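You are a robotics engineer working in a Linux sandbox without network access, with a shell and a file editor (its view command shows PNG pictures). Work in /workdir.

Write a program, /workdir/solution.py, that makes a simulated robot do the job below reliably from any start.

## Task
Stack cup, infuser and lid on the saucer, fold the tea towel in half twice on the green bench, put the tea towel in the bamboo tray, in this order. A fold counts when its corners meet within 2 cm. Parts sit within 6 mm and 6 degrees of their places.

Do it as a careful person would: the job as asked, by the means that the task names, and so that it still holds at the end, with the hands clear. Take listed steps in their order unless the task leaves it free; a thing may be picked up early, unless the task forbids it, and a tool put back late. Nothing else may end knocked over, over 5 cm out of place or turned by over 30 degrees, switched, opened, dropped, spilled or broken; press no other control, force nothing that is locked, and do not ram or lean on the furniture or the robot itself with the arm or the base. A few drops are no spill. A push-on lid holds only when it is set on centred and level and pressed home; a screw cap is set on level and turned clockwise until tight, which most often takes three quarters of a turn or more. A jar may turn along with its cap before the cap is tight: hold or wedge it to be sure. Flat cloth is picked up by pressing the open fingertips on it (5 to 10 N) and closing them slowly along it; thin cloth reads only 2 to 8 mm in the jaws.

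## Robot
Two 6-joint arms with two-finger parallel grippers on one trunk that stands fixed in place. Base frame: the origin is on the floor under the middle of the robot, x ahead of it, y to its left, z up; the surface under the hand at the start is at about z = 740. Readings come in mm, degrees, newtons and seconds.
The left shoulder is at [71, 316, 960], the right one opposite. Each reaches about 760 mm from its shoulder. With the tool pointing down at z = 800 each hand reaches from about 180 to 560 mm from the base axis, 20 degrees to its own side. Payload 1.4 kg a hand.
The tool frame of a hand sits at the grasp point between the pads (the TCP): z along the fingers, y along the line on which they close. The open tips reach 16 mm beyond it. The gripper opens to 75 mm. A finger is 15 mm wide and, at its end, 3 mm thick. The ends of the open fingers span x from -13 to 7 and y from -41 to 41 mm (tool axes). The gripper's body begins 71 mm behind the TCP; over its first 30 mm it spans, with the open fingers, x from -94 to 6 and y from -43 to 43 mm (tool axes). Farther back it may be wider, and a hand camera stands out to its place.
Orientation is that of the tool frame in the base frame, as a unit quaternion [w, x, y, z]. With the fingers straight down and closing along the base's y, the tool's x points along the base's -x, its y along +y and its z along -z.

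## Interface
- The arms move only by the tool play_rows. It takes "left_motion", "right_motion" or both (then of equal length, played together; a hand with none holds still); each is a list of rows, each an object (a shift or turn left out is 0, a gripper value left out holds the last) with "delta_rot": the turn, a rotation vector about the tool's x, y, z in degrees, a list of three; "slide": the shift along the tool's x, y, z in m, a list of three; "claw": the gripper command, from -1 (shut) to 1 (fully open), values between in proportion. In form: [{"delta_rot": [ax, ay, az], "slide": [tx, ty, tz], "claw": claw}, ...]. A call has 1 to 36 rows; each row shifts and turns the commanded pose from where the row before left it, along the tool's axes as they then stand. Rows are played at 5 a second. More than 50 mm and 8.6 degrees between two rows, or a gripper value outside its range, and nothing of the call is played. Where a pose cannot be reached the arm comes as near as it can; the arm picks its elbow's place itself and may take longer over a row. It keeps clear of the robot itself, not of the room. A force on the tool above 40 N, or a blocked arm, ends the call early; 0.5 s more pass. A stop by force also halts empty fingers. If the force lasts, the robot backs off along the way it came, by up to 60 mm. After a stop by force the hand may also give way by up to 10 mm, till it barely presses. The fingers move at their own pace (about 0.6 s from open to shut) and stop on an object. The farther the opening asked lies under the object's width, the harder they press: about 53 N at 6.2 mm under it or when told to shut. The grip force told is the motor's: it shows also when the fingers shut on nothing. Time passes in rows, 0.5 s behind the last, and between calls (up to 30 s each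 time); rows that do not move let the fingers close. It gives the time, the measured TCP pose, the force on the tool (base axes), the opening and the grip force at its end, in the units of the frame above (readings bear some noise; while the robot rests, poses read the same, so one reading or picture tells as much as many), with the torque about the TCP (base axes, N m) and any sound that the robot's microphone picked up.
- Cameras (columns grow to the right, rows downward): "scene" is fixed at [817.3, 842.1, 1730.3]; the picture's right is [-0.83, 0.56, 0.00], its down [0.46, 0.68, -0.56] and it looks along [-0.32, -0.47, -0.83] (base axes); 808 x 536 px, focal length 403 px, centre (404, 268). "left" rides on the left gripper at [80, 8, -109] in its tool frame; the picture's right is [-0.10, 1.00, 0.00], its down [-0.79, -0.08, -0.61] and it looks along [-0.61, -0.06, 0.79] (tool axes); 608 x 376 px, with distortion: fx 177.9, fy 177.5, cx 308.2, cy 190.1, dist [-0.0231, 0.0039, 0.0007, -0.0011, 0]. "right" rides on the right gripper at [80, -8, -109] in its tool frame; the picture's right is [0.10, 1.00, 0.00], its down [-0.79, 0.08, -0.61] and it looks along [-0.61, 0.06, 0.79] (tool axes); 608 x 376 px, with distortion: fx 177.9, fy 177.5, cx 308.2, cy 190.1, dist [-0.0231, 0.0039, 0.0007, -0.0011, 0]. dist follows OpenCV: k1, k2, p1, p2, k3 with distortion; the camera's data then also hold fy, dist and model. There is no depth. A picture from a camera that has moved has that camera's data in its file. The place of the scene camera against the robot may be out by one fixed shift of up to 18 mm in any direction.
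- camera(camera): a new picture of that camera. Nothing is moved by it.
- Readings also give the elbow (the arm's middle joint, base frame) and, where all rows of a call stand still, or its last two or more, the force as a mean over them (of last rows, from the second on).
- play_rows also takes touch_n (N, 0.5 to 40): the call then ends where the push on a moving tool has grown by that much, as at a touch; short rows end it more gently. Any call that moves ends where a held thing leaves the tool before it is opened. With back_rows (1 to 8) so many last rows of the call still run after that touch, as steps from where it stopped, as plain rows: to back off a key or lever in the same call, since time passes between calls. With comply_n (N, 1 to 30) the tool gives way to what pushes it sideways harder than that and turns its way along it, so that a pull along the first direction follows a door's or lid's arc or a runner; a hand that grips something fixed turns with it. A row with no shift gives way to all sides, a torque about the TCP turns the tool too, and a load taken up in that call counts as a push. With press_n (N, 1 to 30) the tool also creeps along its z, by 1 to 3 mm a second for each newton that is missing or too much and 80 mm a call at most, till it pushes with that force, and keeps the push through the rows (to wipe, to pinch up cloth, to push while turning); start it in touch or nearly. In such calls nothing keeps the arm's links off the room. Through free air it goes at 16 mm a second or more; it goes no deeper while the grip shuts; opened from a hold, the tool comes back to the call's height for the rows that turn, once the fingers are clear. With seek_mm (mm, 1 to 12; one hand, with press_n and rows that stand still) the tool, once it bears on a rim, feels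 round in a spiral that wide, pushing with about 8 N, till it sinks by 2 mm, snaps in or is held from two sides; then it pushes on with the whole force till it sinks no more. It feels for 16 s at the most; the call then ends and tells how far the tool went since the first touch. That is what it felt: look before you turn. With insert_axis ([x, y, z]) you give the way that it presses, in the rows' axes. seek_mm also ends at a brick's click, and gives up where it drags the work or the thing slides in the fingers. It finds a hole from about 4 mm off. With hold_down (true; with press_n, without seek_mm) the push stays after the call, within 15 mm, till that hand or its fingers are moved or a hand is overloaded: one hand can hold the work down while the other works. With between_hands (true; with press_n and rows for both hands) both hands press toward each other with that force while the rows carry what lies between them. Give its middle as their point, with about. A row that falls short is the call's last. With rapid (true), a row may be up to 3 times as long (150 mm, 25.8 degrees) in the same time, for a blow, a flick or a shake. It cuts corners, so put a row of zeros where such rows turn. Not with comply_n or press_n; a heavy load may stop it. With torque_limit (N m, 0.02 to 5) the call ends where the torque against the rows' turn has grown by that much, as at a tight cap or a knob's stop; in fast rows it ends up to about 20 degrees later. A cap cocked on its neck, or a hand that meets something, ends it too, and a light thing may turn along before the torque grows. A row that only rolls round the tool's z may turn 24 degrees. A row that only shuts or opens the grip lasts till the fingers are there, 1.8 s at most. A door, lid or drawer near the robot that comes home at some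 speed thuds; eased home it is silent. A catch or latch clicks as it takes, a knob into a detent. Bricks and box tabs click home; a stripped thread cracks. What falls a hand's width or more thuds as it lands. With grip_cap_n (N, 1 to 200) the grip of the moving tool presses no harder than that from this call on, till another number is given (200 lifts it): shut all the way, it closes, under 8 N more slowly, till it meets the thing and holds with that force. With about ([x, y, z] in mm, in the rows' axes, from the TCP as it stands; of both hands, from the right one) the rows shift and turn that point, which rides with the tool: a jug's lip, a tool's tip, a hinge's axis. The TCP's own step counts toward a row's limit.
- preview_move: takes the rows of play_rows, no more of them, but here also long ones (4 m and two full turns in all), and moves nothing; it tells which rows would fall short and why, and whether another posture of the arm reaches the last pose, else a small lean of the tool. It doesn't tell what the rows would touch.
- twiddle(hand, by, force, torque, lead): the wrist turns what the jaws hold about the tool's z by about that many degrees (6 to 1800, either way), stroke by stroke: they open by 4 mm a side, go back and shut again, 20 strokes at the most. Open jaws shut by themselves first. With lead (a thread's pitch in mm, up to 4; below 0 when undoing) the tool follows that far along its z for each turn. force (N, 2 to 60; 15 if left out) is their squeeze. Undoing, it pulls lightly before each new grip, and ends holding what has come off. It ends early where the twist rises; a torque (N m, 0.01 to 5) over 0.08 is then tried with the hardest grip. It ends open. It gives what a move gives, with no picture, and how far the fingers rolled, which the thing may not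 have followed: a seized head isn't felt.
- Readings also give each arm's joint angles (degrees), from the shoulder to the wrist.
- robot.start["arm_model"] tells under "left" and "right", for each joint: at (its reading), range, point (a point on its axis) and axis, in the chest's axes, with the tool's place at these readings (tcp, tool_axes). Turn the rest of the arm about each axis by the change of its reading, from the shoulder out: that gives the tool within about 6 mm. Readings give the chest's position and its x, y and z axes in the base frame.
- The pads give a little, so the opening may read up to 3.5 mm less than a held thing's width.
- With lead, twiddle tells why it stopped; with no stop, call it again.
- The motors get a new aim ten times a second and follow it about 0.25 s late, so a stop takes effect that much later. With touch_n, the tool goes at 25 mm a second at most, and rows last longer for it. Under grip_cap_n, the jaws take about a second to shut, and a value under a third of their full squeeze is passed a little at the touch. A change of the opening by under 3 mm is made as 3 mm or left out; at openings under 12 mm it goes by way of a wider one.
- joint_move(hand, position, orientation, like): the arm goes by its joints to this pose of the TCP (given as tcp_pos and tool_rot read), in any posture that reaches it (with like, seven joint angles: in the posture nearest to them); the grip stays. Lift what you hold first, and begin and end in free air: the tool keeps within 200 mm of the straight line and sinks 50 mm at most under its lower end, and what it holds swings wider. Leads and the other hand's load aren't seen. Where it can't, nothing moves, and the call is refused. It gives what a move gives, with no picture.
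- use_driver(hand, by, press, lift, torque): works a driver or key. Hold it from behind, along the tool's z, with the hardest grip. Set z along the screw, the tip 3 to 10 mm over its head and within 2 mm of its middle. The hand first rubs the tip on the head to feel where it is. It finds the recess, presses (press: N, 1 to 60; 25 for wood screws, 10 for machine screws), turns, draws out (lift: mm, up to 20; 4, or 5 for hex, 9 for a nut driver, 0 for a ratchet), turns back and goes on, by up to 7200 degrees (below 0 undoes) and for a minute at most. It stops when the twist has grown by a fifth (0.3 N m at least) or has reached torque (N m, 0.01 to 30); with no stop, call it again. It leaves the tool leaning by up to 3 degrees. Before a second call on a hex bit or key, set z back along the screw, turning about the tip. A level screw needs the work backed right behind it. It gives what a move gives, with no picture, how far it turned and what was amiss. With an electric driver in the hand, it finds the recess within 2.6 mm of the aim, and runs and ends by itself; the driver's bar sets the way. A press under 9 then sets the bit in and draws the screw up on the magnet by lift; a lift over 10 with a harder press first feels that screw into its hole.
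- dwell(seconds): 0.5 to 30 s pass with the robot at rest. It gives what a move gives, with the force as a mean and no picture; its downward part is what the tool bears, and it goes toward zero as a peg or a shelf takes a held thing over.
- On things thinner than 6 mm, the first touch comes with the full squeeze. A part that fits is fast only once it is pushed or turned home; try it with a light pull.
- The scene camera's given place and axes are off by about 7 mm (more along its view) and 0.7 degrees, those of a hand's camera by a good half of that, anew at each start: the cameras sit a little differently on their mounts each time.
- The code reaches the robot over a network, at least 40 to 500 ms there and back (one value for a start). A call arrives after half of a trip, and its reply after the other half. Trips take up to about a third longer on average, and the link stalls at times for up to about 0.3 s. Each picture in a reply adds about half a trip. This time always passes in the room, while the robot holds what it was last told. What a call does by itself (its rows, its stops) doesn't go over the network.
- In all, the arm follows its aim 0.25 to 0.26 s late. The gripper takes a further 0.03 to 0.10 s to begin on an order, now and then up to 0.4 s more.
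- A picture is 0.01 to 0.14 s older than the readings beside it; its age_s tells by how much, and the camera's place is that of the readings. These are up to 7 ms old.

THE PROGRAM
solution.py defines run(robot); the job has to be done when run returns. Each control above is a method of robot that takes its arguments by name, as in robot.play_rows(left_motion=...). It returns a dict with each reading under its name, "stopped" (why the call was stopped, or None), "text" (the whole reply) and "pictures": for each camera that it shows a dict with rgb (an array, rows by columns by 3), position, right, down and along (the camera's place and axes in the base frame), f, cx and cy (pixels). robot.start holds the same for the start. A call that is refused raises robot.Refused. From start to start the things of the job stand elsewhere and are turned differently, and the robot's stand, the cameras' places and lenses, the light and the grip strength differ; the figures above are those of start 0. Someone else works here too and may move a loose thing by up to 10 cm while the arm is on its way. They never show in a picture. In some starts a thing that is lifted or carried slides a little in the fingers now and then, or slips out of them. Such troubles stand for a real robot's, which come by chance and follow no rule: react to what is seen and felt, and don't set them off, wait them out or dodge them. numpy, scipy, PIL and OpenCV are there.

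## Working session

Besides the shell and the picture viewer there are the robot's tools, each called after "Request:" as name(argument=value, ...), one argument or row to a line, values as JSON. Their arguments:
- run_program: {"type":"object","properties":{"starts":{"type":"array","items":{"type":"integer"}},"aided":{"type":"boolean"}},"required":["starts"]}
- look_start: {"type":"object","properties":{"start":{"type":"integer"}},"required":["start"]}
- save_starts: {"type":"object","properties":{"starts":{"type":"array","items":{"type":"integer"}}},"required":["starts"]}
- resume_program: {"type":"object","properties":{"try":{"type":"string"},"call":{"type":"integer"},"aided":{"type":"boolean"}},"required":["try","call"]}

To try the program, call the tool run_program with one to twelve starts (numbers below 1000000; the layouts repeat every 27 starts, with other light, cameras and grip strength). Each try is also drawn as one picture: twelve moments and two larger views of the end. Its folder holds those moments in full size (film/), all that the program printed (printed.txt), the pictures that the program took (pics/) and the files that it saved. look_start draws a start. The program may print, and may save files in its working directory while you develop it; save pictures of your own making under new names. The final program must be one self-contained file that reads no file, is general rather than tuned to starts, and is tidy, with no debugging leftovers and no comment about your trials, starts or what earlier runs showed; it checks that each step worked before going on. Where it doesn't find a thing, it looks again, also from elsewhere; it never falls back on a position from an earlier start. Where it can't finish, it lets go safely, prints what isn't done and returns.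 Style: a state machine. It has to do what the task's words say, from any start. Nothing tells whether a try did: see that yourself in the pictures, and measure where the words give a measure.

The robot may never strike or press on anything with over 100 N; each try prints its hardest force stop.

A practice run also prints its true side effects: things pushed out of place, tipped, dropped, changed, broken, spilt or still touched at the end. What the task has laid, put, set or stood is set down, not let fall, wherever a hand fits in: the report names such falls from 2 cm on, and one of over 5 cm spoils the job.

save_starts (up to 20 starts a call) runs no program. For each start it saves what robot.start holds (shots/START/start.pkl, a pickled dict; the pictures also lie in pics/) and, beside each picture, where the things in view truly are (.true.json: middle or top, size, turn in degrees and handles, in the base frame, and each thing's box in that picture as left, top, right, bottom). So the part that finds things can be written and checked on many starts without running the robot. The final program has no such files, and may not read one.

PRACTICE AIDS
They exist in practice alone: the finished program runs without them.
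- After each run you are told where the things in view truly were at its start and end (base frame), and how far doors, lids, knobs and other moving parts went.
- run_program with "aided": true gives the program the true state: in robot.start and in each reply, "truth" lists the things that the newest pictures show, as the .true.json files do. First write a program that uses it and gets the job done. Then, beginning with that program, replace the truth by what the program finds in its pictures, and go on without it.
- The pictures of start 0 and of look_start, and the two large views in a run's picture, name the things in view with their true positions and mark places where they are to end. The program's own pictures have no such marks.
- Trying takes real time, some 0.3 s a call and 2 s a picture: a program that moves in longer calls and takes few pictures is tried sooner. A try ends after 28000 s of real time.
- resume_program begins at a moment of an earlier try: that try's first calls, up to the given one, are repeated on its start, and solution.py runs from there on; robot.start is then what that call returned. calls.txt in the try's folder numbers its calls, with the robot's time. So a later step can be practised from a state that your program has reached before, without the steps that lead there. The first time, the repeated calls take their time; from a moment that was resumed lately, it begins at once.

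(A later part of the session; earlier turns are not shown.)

```bash
cd /workdir; cat src/a_geometry.py; cat src/c_body.py
```

```text
"""Stack a tea set on its saucer, fold a tea towel twice and lay it in the tray.

All lengths are in mm and all angles in degrees. The arms' readings are off by some degrees,
so every picture also refines a model of those errors against the edges of the bench, and all
planning is done in the corrected frame.
"""
from collections import namedtuple

import cv2
import numpy as np
from scipy.ndimage import gaussian_filter1d, map_coordinates, uniform_filter1d
from scipy.spatial.transform import Rotation

HANDS = ("left", "right")
UP = np.array([0.0, 0.0, 1.0])
BENCH_Z = 740.0
BENCH_HALF = np.array([350.0, 600.0])


# ---------------------------------------------------------------------------- geometry

def rot_x(angle):
    c, s = np.cos(np.radians(angle)), np.sin(np.radians(angle))
    return np.array([[1, 0, 0], [0, c, -s], [0, s, c]])


def rot_y(angle):
    c, s = np.cos(np.radians(angle)), np.sin(np.radians(angle))
    return np.array([[c, 0, s], [0, 1, 0], [-s, 0, c]])


def rot_z(angle):
    c, s = np.cos(np.radians(angle)), np.sin(np.radians(angle))
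    return np.array([[c, -s, 0], [s, c, 0], [0, 0, 1]])


def turn(vector):
    """Rotation matrix of a rotation vector."""
    return cv2.Rodrigues(np.radians(np.asarray(vector, float)))[0]


def turn_of(matrix):
    """Rotation vector of a rotation matrix."""
    return Rotation.from_matrix(matrix).as_rotvec(degrees=True)


def norm(vector):
    return np.linalg.norm(vector, axis=-1)


def unit(vector):
    vector = np.asarray(vector, float)
    return vector / (norm(vector)[..., None] + 1e-12)


def heading(vector):
    return np.degrees(np.arctan2(vector[1], vector[0]))


def towards(angle):
    return rot_z(angle)[:, 0]


def wrap(angle):
    return (angle + 180) % 360 - 180


def at(point, height):
    """The point that lies a given height over the bench at this place."""
    return np.array([point[0], point[1], BENCH_Z + height])


def pointing_down(yaw=0.0, tilt=0.0, lean=0.0):
    """Tool axes with the fingers down, swung forward by tilt and sideways by lean."""
    return rot_z(yaw) @ rot_y(180 - tilt) @ rot_x(lean)


class Pose(namedtuple("Pose", "p R")):
    def __matmul__(self, other):
        return Pose(self.p + self.R @ other.p, self.R @ other.R)

    def inverse(self):
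        return Pose(-self.R.T @ self.p, self.R.T)

    def apply(self, points):
        return np.asarray(points, float) @ self.R.T + self.p

    def shifted(self, shift):
        return Pose(self.p + shift, self.R)

    def nudged(self, twist):
        return Pose(self.p + twist[:3], turn(twist[3:6]) @ self.R)

    def twist_to(self, other):
        return np.r_[other.p - self.p, turn_of(other.R @ self.R.T)]


def jacobian(function, x, step=1e-3):
    value = function(x)
    columns = [(function(x + step * e) - value) / step for e in np.eye(len(x))]
    return value, np.array(columns).T


def robust_fit(residuals, start, mean, prior, scale, rounds=4):
    """Minimise Cauchy-weighted residuals under a Gaussian prior (given as information).

    Returns the optimum and the information that the residuals add there."""
    x = np.array(start, float)
    r, J = jacobian(residuals, x)
    for _ in range(rounds):
        weight = 1 / (1 + (r / scale) ** 2) / max(1.0, scale)
        information = J.T @ (J * weight[:, None])
        x = x - np.linalg.solve(information + prior, J.T @ (weight * r) + prior @ (x - mean))
        r = residuals(x)
    return x, information


# ---------------------------------------------------------------------------- the arms

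SIDE = {"left": 1.0, "right": -1.0}
SHOULDER = {hand: np.array([60.0, 300.0 * side, 960.0]) for hand, side in SIDE.items()}
UPPER_ARM, FOREARM, WRIST = 264.0, np.array([-60.0, 0.0, 245.0]), 74.0
TOOL = np.array([44.0, 0.0, 166.3])
JOINT_LOW = np.array([-148.0, -88.0, 2.0, -88.0, 2.0, -118.0])
JOINT_HIGH = np.array([173.0, 118.0, 175.0, 88.0, 178.0, 118.0])
TIP = 16.0
FULL_OPENING = 75.0
CAMERA_MOUNT = {
    hand: Pose(np.array([80.0, 7.9 * side, -109.5]),
               rot_z(-90 + 5.6 * side) @ rot_x(37.76) @ rot_z(179.9))
    for hand, side in SIDE.items()}


def forward(hand, q):
    """The tool's pose and a point and axis for each joint."""
    sign = -SIDE[hand]
    R = rot_z(sign * q[0])
    p = SHOULDER[hand]
    points, axes = [p], [sign * UP]
    for link, angle in (([20.0, 0, 0], q[1]), ([0, 0, UPPER_ARM], q[2]), (FOREARM, q[3])):
        p, R = p + R @ link, R @ rot_y(angle)
        points.append(p)
        axes.append(R[:, 1])
    p = p + WRIST * R[:, 2]
    R = R @ rot_x(sign * (q[4] - 90))
    points += [p, p]
    axes += [sign * R[:, 0], sign * R[:, 2]]
    R = R @ rot_z(sign * q[5])
    return Pose(p + R @ TOOL, R), np.array(points), np.array(axes)


def inverse(hand, pose):
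    """Joint angles for a tool pose, and by how far the pose lies beyond the arm's length."""
    sign = -SIDE[hand]
    wrist = pose.p - pose.R @ TOOL - SHOULDER[hand]
    azimuth = heading(wrist)
    A = rot_z(-azimuth) @ pose.R
    swing = np.degrees(np.arcsin(np.clip(-A[1, 2], -1, 1)))
    pitch = np.degrees(np.arctan2(A[0, 2], A[2, 2])) % 360
    roll = heading(((rot_y(pitch) @ rot_x(swing)).T @ A)[:, 0])
    out = norm(wrist[:2]) - 20 - WRIST * np.sin(np.radians(pitch))
    rise = wrist[2] - WRIST * np.cos(np.radians(pitch))
    fore, span = norm(FOREARM), np.hypot(out, rise)
    cosine = (span ** 2 - UPPER_ARM ** 2 - fore ** 2) / (2 * UPPER_ARM * fore)
    bend = np.arccos(np.clip(cosine, -1, 1))
    shoulder = np.degrees(np.arctan2(out, rise)
                          - np.arctan2(fore * np.sin(bend), UPPER_ARM + fore * np.cos(bend)))
    elbow = np.degrees(bend + np.arctan2(-FOREARM[0], FOREARM[2]))
    q = [sign * azimuth, shoulder, elbow, pitch - shoulder - elbow, 90 + sign * swing, sign * roll]
    return np.array(q), span - UPPER_ARM - fore


def gravity_torques(hand, q):
    """What the links' weight asks of the four middle joints, in N m."""
    tool, points, axes = forward(hand, q)
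    centres = np.array([*((points[1:4] + points[2:5]) / 2), points[4] + 54 * tool.R[:, 2]])
    weights = 9.81e-3 * np.array([1.24, 0.85, 0.46, 1.1])
    arms = np.array([weights[j:] @ (centres[j:] - points[j + 1]) for j in range(4)])
    return arms[:, 0] * axes[1:5, 1] - arms[:, 1] * axes[1:5, 0]


# ---------------------------------------------------------------------------- moving and looking

ROW_TIME = 0.2
ROWS_PER_CALL = 36


def claw(opening):
    return float(np.clip(2 * opening / FULL_OPENING - 1, -1, 1))


def camera_pose(data):
    u, _, v = np.linalg.svd(np.c_[data["right"], data["down"], data["along"]])
    return Pose(np.array(data["position"], float), u @ v)


class Body:
    """Both arms and all cameras, spoken to in the corrected frame."""

    def __init__(self, robot):
        self.robot, self.state = robot, robot.start
        self.chroma = {}
        pictures = robot.start["pictures"]
        scene = Picture(pictures["scene"], camera_pose(pictures["scene"]))
        scene.hide_beam()
        self.calibration = Calibration(find_bench(scene))
        for name in ("scene",) + HANDS:
            self.develop(name, pictures[name])

    def call(self, control, **arguments):
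        self.state = getattr(self.robot, control)(**arguments)
        return self.state["stopped"]

    def read(self, hand):
        w, x, y, z = self.state[hand + "_tool_rot"]
        return Pose(np.array(self.state[hand + "_tcp_pos"], float),
                    Rotation.from_quat([x, y, z, w]).as_matrix())

    def pose(self, hand):
        return self.calibration.true_pose(hand, self.read(hand))

    def opening(self, hand):
        return self.state[hand + "_width"]

    def look(self, name):
        return self.develop(name, self.robot.camera(camera=name)["pictures"][name])

    def develop(self, name, data):
        """Make a Picture of a camera's data, and learn from it where that camera is."""
        calibration, read = self.calibration, camera_pose(data)
        if name != "scene":
            read = Pose(self.read(name).p, read.R @ CAMERA_MOUNT[name].R.T)
        pose = calibration.camera(name, read)(calibration.x[calibration.PART[name]])
        picture = Picture(data, pose, self.chroma.get(name))
        self.chroma[name] = picture.bench_chroma
        if name != "scene":
            if self.opening(name) > FULL_OPENING - 2 and not calibration.knows_mount(name):
                calibration.fit_fingers(name, picture, self.opening(name))
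            picture.hide_hand(calibration.mount(name), self.opening(name))
        picture.hide_beam()
        calibration.fit_bench(name, read, picture)
        return picture

    def play(self, rows, **options):
        """Play rows of equal length for one hand or both. Returns why they stopped early."""
        for first in range(0, len(next(iter(rows.values()))), ROWS_PER_CALL):
            motions = {hand + "_motion": some[first:first + ROWS_PER_CALL]
                       for hand, some in rows.items()}
            stopped = self.call("play_rows", **motions, **options)
            if stopped:
                return stopped
        return None

    def move(self, paths, speed=200.0, spin=40.0, opening=None, **options):
        """Lead the hands through their waypoints, in step with each other."""
        reads = [[self.read(hand)] + [self.calibration.read_pose(hand, pose) for pose in path]
                 for hand, path in paths.items()]
        rows = {hand: [] for hand in paths}
        grip = {} if opening is None else {"claw": claw(opening)}
        for starts, ends in zip(zip(*reads), list(zip(*reads))[1:]):
            twists = np.array([a.twist_to(b) for a, b in zip(starts, ends)])
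            seconds = max(norm(twists[:, :3]).max() / speed, norm(twists[:, 3:]).max() / spin)
            count = max(1, int(np.ceil(seconds / ROW_TIME)))
            for hand, start, step in zip(paths, starts, twists / count):
                for k in range(count):
                    axes = start.nudged(k * step).R
                    rows[hand].append({"slide": (step[:3] @ axes / 1000).tolist(),
                                       "delta_rot": (step[3:] @ axes).tolist(), **grip})
        return self.play(rows, **options)

    def settle(self, goals, tolerance=1.5, tries=3):
        """Work off what sag and friction have left between the hands and their goals."""
        for _ in range(tries):
            off = {hand: [goal] for hand, goal in goals.items()
                   if norm(self.pose(hand).p - goal.p) > tolerance}
            if not off or self.move(off, speed=60.0):
                return

    def grip(self, hands, opening, rows=1, **options):
        """Open or shut the fingers, evenly over a number of rows."""
        return self.play({hand: [{"claw": claw(width)} for width in
                                 np.linspace(self.opening(hand), opening, rows + 1)[1:]]
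                          for hand in hands}, **options)
```

```bash
cd /workdir; cat src/b_pictures.py
```

```text
# ---------------------------------------------------------------------------- pictures

BEAM = np.array([[x, y, z] for x in (-100, 165) for y in (-440, 440) for z in (810, 872)], float)
FINGER_OUTER = np.array([[5.5, 4.6, 12.9], [5.5, 8.3, -9.1], [5.5, 21.7, -41.1]])
FINGER_INNER = np.array([[-12.5, 0.0, 8.9], [-36.5, 0.0, -31.1]])
FINGER_HULL = np.array([[6, 0, 16], [6, 4, 16], [-9, 0, 16], [6, 0, -64], [6, 30, -60],
                        [-58, 0, -64], [-58, 30, -64]], float)
HAND_IN_PICTURE = np.array([[225, 376], [190, 325], [180, 275], [240, 254], [380, 254],
                            [440, 275], [430, 325], [395, 376]], np.int32)


def ramp(values, low, high):
    return np.clip((values - low) / (high - low), 0, 1)


def sample(image, pixels, outside=0.0):
    """Bilinear values of a float image at an array of pixel positions."""
    flat = pixels.reshape(-1, pixels.shape[-2], 2).astype(np.float32)
    values = cv2.remap(image, flat, None, cv2.INTER_LINEAR, borderValue=(outside,) * 3)
    return values.reshape(pixels.shape[:-1] + image.shape[2:])


def greenest(chroma):
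    """The greenest of the colours that fill a good part of a picture."""
    counts, cool, dull = np.histogram2d(*chroma.T, bins=80, range=[(-0.6, 1.0)] * 2)
    counts = cv2.boxFilter(counts, -1, (5, 5), normalize=False)
    peaks = (counts == cv2.dilate(counts, np.ones((7, 7)))) & (counts > 0.04 * len(chroma))
    rows, columns = np.nonzero(peaks | (counts == counts.max()))
    best = np.argmax(cool[rows] + dull[columns])
    return np.array([cool[rows[best]], dull[columns[best]]]) + 0.01


class Picture:
    """A picture with its lens, its camera's pose and maps of the colours that matter."""

    def __init__(self, data, pose, bench_chroma=None):
        self.pose = pose
        self.focal = np.array([data["f"], data.get("fy", data["f"])])
        self.centre = np.array([data["cx"], data["cy"]]) - 0.5
        self.dist = np.array(data.get("dist", np.zeros(5)), float)
        self.rgb = np.asarray(data["rgb"], np.float32)
        self.clear = np.ones(self.rgb.shape[:2], np.float32)
        level = np.log(cv2.GaussianBlur(self.rgb, (0, 0), 0.7) + 4)
        chroma = level[..., 1:2] - level[..., ::2]
        some, light = chroma[::3, ::3].reshape(-1, 2), level[::3, ::3].mean(-1).ravel()
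        self.bench_chroma = greenest(some) if bench_chroma is None else bench_chroma
        self.bench_light = np.median(light)
        for radius in (0.09, 0.06):
            near = norm(some - self.bench_chroma) < radius
            if near.sum() > 300:
                self.bench_chroma = np.median(some[near], axis=0)
                self.bench_light = np.median(light[near])
        cool, dull = np.moveaxis(chroma - self.bench_chroma.astype(np.float32), -1, 0)
        self.light = level.mean(-1) - np.float32(self.bench_light)
        self.cool, self.dull = cool, dull
        self.green = ramp(np.hypot(cool, dull), 0.17, 0.09)
        self.teal = ramp(cool, -0.06, 0.06) * ramp(dull, -0.07, -0.14) * ramp(dull, -0.40, -0.32)
        self.grey = ramp(np.hypot(cool + 0.2, dull + 0.2), 0.19, 0.11)
        self.blue = ramp(dull, -0.29, -0.37)
        self.wood = ramp(cool, -0.15, -0.25) * ramp(dull, 0.0, 0.1)

    def project(self, points, pose=None):
        """Pixels of points; those out of the lens's field come far outside the picture."""
        pose = self.pose if pose is None else pose
        local = (np.asarray(points, float) - pose.p) @ pose.R
        depth = np.maximum(local[..., 2], 1e-3)
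        x, y = local[..., 0] / depth, local[..., 1] / depth
        r2 = np.minimum(x * x + y * y, 9.0)
        k1, k2, p1, p2, k3 = self.dist
        gain = 1 + r2 * (k1 + r2 * (k2 + r2 * k3))
        x, y = np.clip(x, -9, 9), np.clip(y, -9, 9)
        bent = np.stack([x * gain + 2 * p1 * x * y + p2 * (r2 + 2 * x * x),
                         y * gain + 2 * p2 * x * y + p1 * (r2 + 2 * y * y)], -1)
        return bent * self.focal + self.centre

    def rays(self, pixels):
        """Unit directions of pixels, in the camera's axes."""
        bent = (np.asarray(pixels, float) - self.centre) / self.focal
        flat = cv2.undistortPoints(bent[:, None], np.eye(3), self.dist)[:, 0]
        return unit(np.c_[flat, np.ones(len(flat))])

    def bench_border(self):
        """Rays of the pixels at which the outline of all that is green ends in plain view."""
        green = (cv2.GaussianBlur(self.green * self.clear, (0, 0), 1.0) > 0.5).astype(np.uint8)
        count, labels, stats, _ = cv2.connectedComponentsWithStats(green)
        large = stats[:, cv2.CC_STAT_AREA] > 0.04 * green.sum()
        large[0] = False
        contours = cv2.findContours(large[labels].astype(np.uint8), cv2.RETR_EXTERNAL,
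                                    cv2.CHAIN_APPROX_NONE)[0]
        if not contours:
            return np.zeros((0, 3))
        pixels = np.vstack(contours)[::3, 0]
        rays = self.rays(pixels)
        flat = (rays[:, :2] / rays[:, 2:] * self.focal).astype(np.float32)
        hull = cv2.convexHull(flat)
        outermost = np.array([cv2.pointPolygonTest(hull, p, True) < 3 for p in flat.tolist()])
        inner = cv2.erode(self.clear, np.ones((7, 7)), borderValue=0)
        return rays[outermost & (inner[pixels[:, 1], pixels[:, 0]] > 0)]

    def sees(self, points):
        return sample(self.clear, self.project(points))

    def hide(self, points, margin=0, pose=None):
        """Leave out what lies behind the convex hull of these points."""
        hull = cv2.convexHull(np.round(self.project(points, pose)).astype(np.int32))
        cv2.fillConvexPoly(self.clear, hull, 0.0)
        if margin:
            cv2.polylines(self.clear, [hull], True, 0.0, 2 * margin)

    def hide_beam(self):
        steps = np.linspace(0, 1, 12)[:, None, None]
        points = (BEAM[:, None, None] * steps + BEAM * (1 - steps)).reshape(-1, 3)
        local = self.pose.inverse().apply(points)
        ahead = points[local[:, 2] > 0.35 * norm(local)]
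        if len(ahead) > 2:
            self.hide(ahead, 5)

    def hide_hand(self, mount, opening):
        cv2.fillPoly(self.clear, [HAND_IN_PICTURE], 0.0)
        for side in (1, -1):
            self.hide((FINGER_HULL + [0, opening / 2, 0]) * [1, side, 1], 2, mount)

    def edges(self, points, beside, inside, outside, reach, pose=None, outermost=False,
              width=2.5, masked=True):
        """Look across a predicted outline for steps from one kind of pixel to another.

        beside holds two points for each outline point: one along the outline, one outside it.
        Returns which points found their step, the steps' pixels and the outline's normals."""
        pixels = self.project(points, pose)
        along = unit(self.project(beside[0], pose) - pixels)
        normal = along[:, ::-1] * [1, -1]
        normal *= np.sign(((self.project(beside[1], pose) - pixels) * normal).sum(1))[:, None]
        gap = int(2 * width) + 1
        offsets = np.arange(-2 * int(reach) - gap - 4, 2 * int(reach) + gap + 5) / 2
        lines = pixels[:, None] + offsets[None, :, None] * normal[:, None]
        band = lambda image: sum(sample(image, lines + k * along[:, None]) for k in (-1, 0, 1)) / 3
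        clear = band(self.clear if masked else np.ones_like(self.clear)) > 0.99
        clear = uniform_filter1d(clear.astype(float), 2 * gap + 1, axis=1) > 0.99
        before = np.roll(uniform_filter1d(band(inside), gap - 2, axis=1), gap // 2 + 1, axis=1)
        after = np.roll(uniform_filter1d(band(outside), gap - 2, axis=1), -gap // 2, axis=1)
        slope = norm(gaussian_filter1d(band(self.rgb), 1.4, axis=1, order=1))
        peak = (slope >= np.roll(slope, 1, axis=1)) & (slope > np.roll(slope, -1, axis=1))
        valid = peak & clear & (before > 0.5) & (after > 0.5) & (slope > 1.0)
        valid &= abs(offsets) <= reach
        score = valid * before * after * np.sqrt(slope)
        score *= np.exp(offsets / 6 if outermost else -0.5 * (offsets / reach) ** 2)
        rows = np.flatnonzero(valid.any(1))
        best = score[rows].argmax(1)
        a, b, c = (slope[rows, best + k] for k in (-1, 0, 1))
        found = offsets[best] + 0.25 * (a - c) / (a - 2 * b + c - 1e-9)
        return rows, pixels[rows] + found[:, None] * normal[rows], normal[rows]


def outline(corners, spacing, margin=0.0):
    """Points along a level polygon, with a point along and a point outside for each."""
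    points, along, out = [], [], []
    for a, b in zip(corners, np.roll(corners, -1, axis=0)):
        steps = np.arange(margin + spacing / 2, norm(b - a) - margin, spacing)
        way = unit(b - a)
        across = np.cross(way, UP)
        across *= np.sign(across @ (a - np.mean(corners, axis=0)))
        points.append(a + steps[:, None] * way)
        along.append(points[-1] + way)
        out.append(points[-1] + across)
    return np.vstack(points), np.array([np.vstack(along), np.vstack(out)])


def rectangle(half, height=0.0):
    return np.array([[sx * half[0], sy * half[1], height]
                     for sx, sy in ((-1, -1), (1, -1), (1, 1), (-1, 1))], float)


def level_pose(x, y, yaw):
    return Pose(np.array([x, y, BENCH_Z]), rot_z(yaw))


class Plan:
    """A regular grid over the bench, on which pictures are laid as if seen from above."""

    def __init__(self, middle, half, cell):
        self.cell = cell
        self.xs = middle[0] + np.arange(-half[0], half[0] + cell, cell)
        self.ys = middle[1] + np.arange(-half[1], half[1] + cell, cell)
        self.xy = np.stack(np.meshgrid(self.xs, self.ys, indexing="ij"), -1)

    def pixels(self, picture, height):
        level = np.full(self.xy.shape[:2] + (1,), BENCH_Z + height)
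        return picture.project(np.concatenate([self.xy, level], -1))

    def place(self, row, column):
        return np.stack([self.xs[0] + self.cell * row, self.ys[0] + self.cell * column], -1)

    def best(self, score):
        index = np.unravel_index(np.argmax(score), score.shape)
        return self.xy[index].copy(), float(score[index])

    def ring_mean(self, values, inner, outer):
        steps = np.arange(-int(outer / self.cell), int(outer / self.cell) + 1) * self.cell
        radius = np.hypot(*np.meshgrid(steps, steps))
        kernel = ((radius >= inner) & (radius <= outer)).astype(np.float32)
        return cv2.filter2D(values, -1, kernel / kernel.sum(), borderType=cv2.BORDER_CONSTANT)

    def box_sum(self, values, half):
        size = tuple(2 * int(round(h / self.cell)) + 1 for h in half[::-1])
        return cv2.boxFilter(values, -1, size, normalize=False, borderType=cv2.BORDER_CONSTANT)


# ---------------------------------------------------------------------------- calibration

class Calibration:
    """A Kalman filter over the errors of both arms, of the cameras, and the bench's place.

    For each arm: joint offsets (6), joint give per N m (4), base shift (3), base tilt (2),
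    camera shift (3) and camera turn (3). Then the scene camera's twist and the bench."""

    PART = {"left": np.arange(21), "right": np.arange(21, 42), "scene": np.arange(42, 48)}
    BENCH = np.arange(48, 51)
    ARM_MEAN = np.r_[np.zeros(6), 0.05, 0.02, 0.35, 0.55, np.zeros(4), -0.6, np.zeros(6)]
    ARM_SPREAD = np.r_[0.7, 0.8, 0.8, 3, 2, 2, 0.03, 0.08, 0.15, 0.3, 12, 8, 5, 0.15, 0.2,
                       2.5, 2.5, 2.5, 0.3, 0.3, 0.3]
    ARM_DRIFT = np.r_[[0.02] * 6, np.zeros(4), [0.15] * 3, np.zeros(8)]
    POSE_NOISE = np.r_[[0.6] * 3, [0.07] * 3, [0.5, 0.5, 0.01]]

    def __init__(self, bench):
        self.x = np.r_[self.ARM_MEAN, self.ARM_MEAN, np.zeros(6), bench, 0.0]
        spread = np.r_[self.ARM_SPREAD, self.ARM_SPREAD, [11] * 3, [0.5] * 3, 30, 30, 1.0]
        self.P = np.diag(spread ** 2)
        for shared, sigma in (([13, 34], 0.3), ([14, 35], 0.6)):
            self.P[np.ix_(shared, shared)] += sigma ** 2

    @property
    def bench(self):
        return level_pose(*self.x[self.BENCH])

    def error(self, hand, q, part=None, torques=None):
        """The rigid motion that takes the tool from where it is read to where it is."""
        part = self.x[self.PART[hand]] if part is None else part
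        torques = gravity_torques(hand, q) if torques is None else torques
        bent = q + part[:6] + np.r_[0, part[6:10] * torques, 0]
        tilt = turn([part[13], part[14], 0])
        base = Pose(SHOULDER[hand] - tilt @ SHOULDER[hand] + part[10:13], tilt)
        return base @ forward(hand, bent)[0] @ forward(hand, q)[0].inverse()

    def true_pose(self, hand, read):
        return self.error(hand, inverse(hand, read)[0]) @ read

    def read_pose(self, hand, true):
        read = true
        for _ in range(3):
            read = self.error(hand, inverse(hand, read)[0]).inverse() @ true
        return read

    def mount(self, hand, part=None):
        part = self.x[self.PART[hand]] if part is None else part
        return CAMERA_MOUNT[hand].nudged(part[15:21])

    def knows_mount(self, hand):
        index = self.PART[hand][15:18]
        return self.P[index, index].sum() < 0.5

    def camera(self, name, read):
        """The camera's true pose as a function of its share of the state."""
        if name == "scene":
            return read.nudged
        q = inverse(name, read)[0]
        torques = gravity_torques(name, q)
        return lambda part: self.error(name, q, part, torques) @ read @ self.mount(name, part)

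    def absorb(self, index, H, spread, local, information):
        """Take in the optimum of a fit over local quantities H x with the given prior spread."""
        gain = self.P[:, index] @ H.T @ np.linalg.inv(spread)
        after = np.linalg.inv(np.linalg.inv(spread) + information)
        self.x = self.x + gain @ local
        self.P = self.P - gain @ (spread - after) @ gain.T

    def fit_bench(self, name, read, picture):
        """Refine the state so that the bench's edges lie where the picture shows them."""
        share, camera = self.PART[name], self.camera(name, read)
        if name != "scene":
            self.P[share, share] += self.ARM_DRIFT ** 2
        pose, bench = camera(self.x[share]), self.x[self.BENCH]
        index = np.r_[share, self.BENCH]
        H = np.zeros((9, len(index)))
        H[:6, :-3] = jacobian(lambda part: pose.twist_to(camera(part)), self.x[share])[1]
        H[6:, -3:] = np.eye(3)
        spread = H @ self.P[np.ix_(index, index)] @ H.T + np.diag(self.POSE_NOISE ** 2)
        rim, beside = outline(rectangle(BENCH_HALF), 12.0, 10.0)
        local = np.zeros(9)
        if np.sqrt(np.trace(spread[3:6, 3:6])) > 0.5:
            rays = picture.bench_border()

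            def beyond(y):
                view = pose.nudged(y)
                corners = view.inverse().apply(
                    level_pose(*(bench + y[6:])).apply(rectangle(BENCH_HALF)))
                planes = unit(np.cross(corners, np.roll(corners, -1, axis=0)))
                return (rays @ planes.T).max(1) * picture.focal[0]

            for scale in (20, 10, 5, 2, 1):
                local = robust_fit(beyond, local, 0, np.linalg.inv(spread), scale)[0]
        for reach, scale in ((8, 1.2), (3, 0.6)):
            frame = level_pose(*(bench + local[6:]))
            rows, pixels, normal = picture.edges(
                frame.apply(rim), frame.apply(beside), picture.green, 1 - picture.green, reach,
                pose.nudged(local), outermost=reach > 4)
            if len(rows) < 20:
                picture.pose = pose
                return

            def residuals(y):
                points = level_pose(*(bench + y[6:])).apply(rim[rows])
                return ((picture.project(points, pose.nudged(y)) - pixels) * normal).sum(1)

            local, information = robust_fit(residuals, local, 0, np.linalg.inv(spread), scale, 6)
        if np.mean(abs(residuals(local)) < 1.2) > 0.6:
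            self.absorb(index, H, spread, local, information)
        picture.pose = camera(self.x[share])

    def fit_fingers(self, hand, picture, opening):
        """Refine the camera's mount so that the empty fingers lie where the picture shows them."""
        points, beside = [], []
        for line, out in ((FINGER_OUTER, [0, 1, 0]), (FINGER_INNER, [-1, 0, 0])):
            for a, b in zip(line, line[1:]):
                steps = a + np.linspace(0.1, 0.9, 9)[:, None] * (b - a) + [0, opening / 2, 0]
                for mirror in ([1, 1, 1], [1, -1, 1]):
                    points.append(steps * mirror)
                    beside.append([(steps + unit(b - a)) * mirror, (steps + out) * mirror])
        points, beside = np.vstack(points), np.concatenate(beside, axis=1)
        index = self.PART[hand][15:21]
        spread = self.P[np.ix_(index, index)] + np.diag([0.4] * 3 + [0.02] * 3) ** 2
        mount, local = self.mount(hand), np.zeros(6)
        dark = ramp(picture.light, 0.0, -0.25) * (1 - picture.green) * (1 - picture.blue)
        for reach, scale in ((8, 2), (4, 1), (2, 0.5)):
            rows, pixels, normal = picture.edges(points, beside, dark, 1 - dark, reach,
                                                 mount.nudged(local), masked=False)
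            if len(rows) < 25:
                return

            def residuals(y):
                return ((picture.project(points[rows], mount.nudged(y)) - pixels) * normal).sum(1)

            local, information = robust_fit(residuals, local, 0, np.linalg.inv(spread), scale)
        self.absorb(index, np.eye(6), spread, local, information / 3)


def find_bench(picture):
    """The middle of the bench, roughly, from a picture that shows most of it."""
    plan = Plan((500, 0), (900, 1300), 8.0)
    pixels = plan.pixels(picture, 0)
    green = sample(picture.green, pixels)
    return plan.best(plan.box_sum(green - 0.25 * sample(picture.clear, pixels), BENCH_HALF))[0]
```

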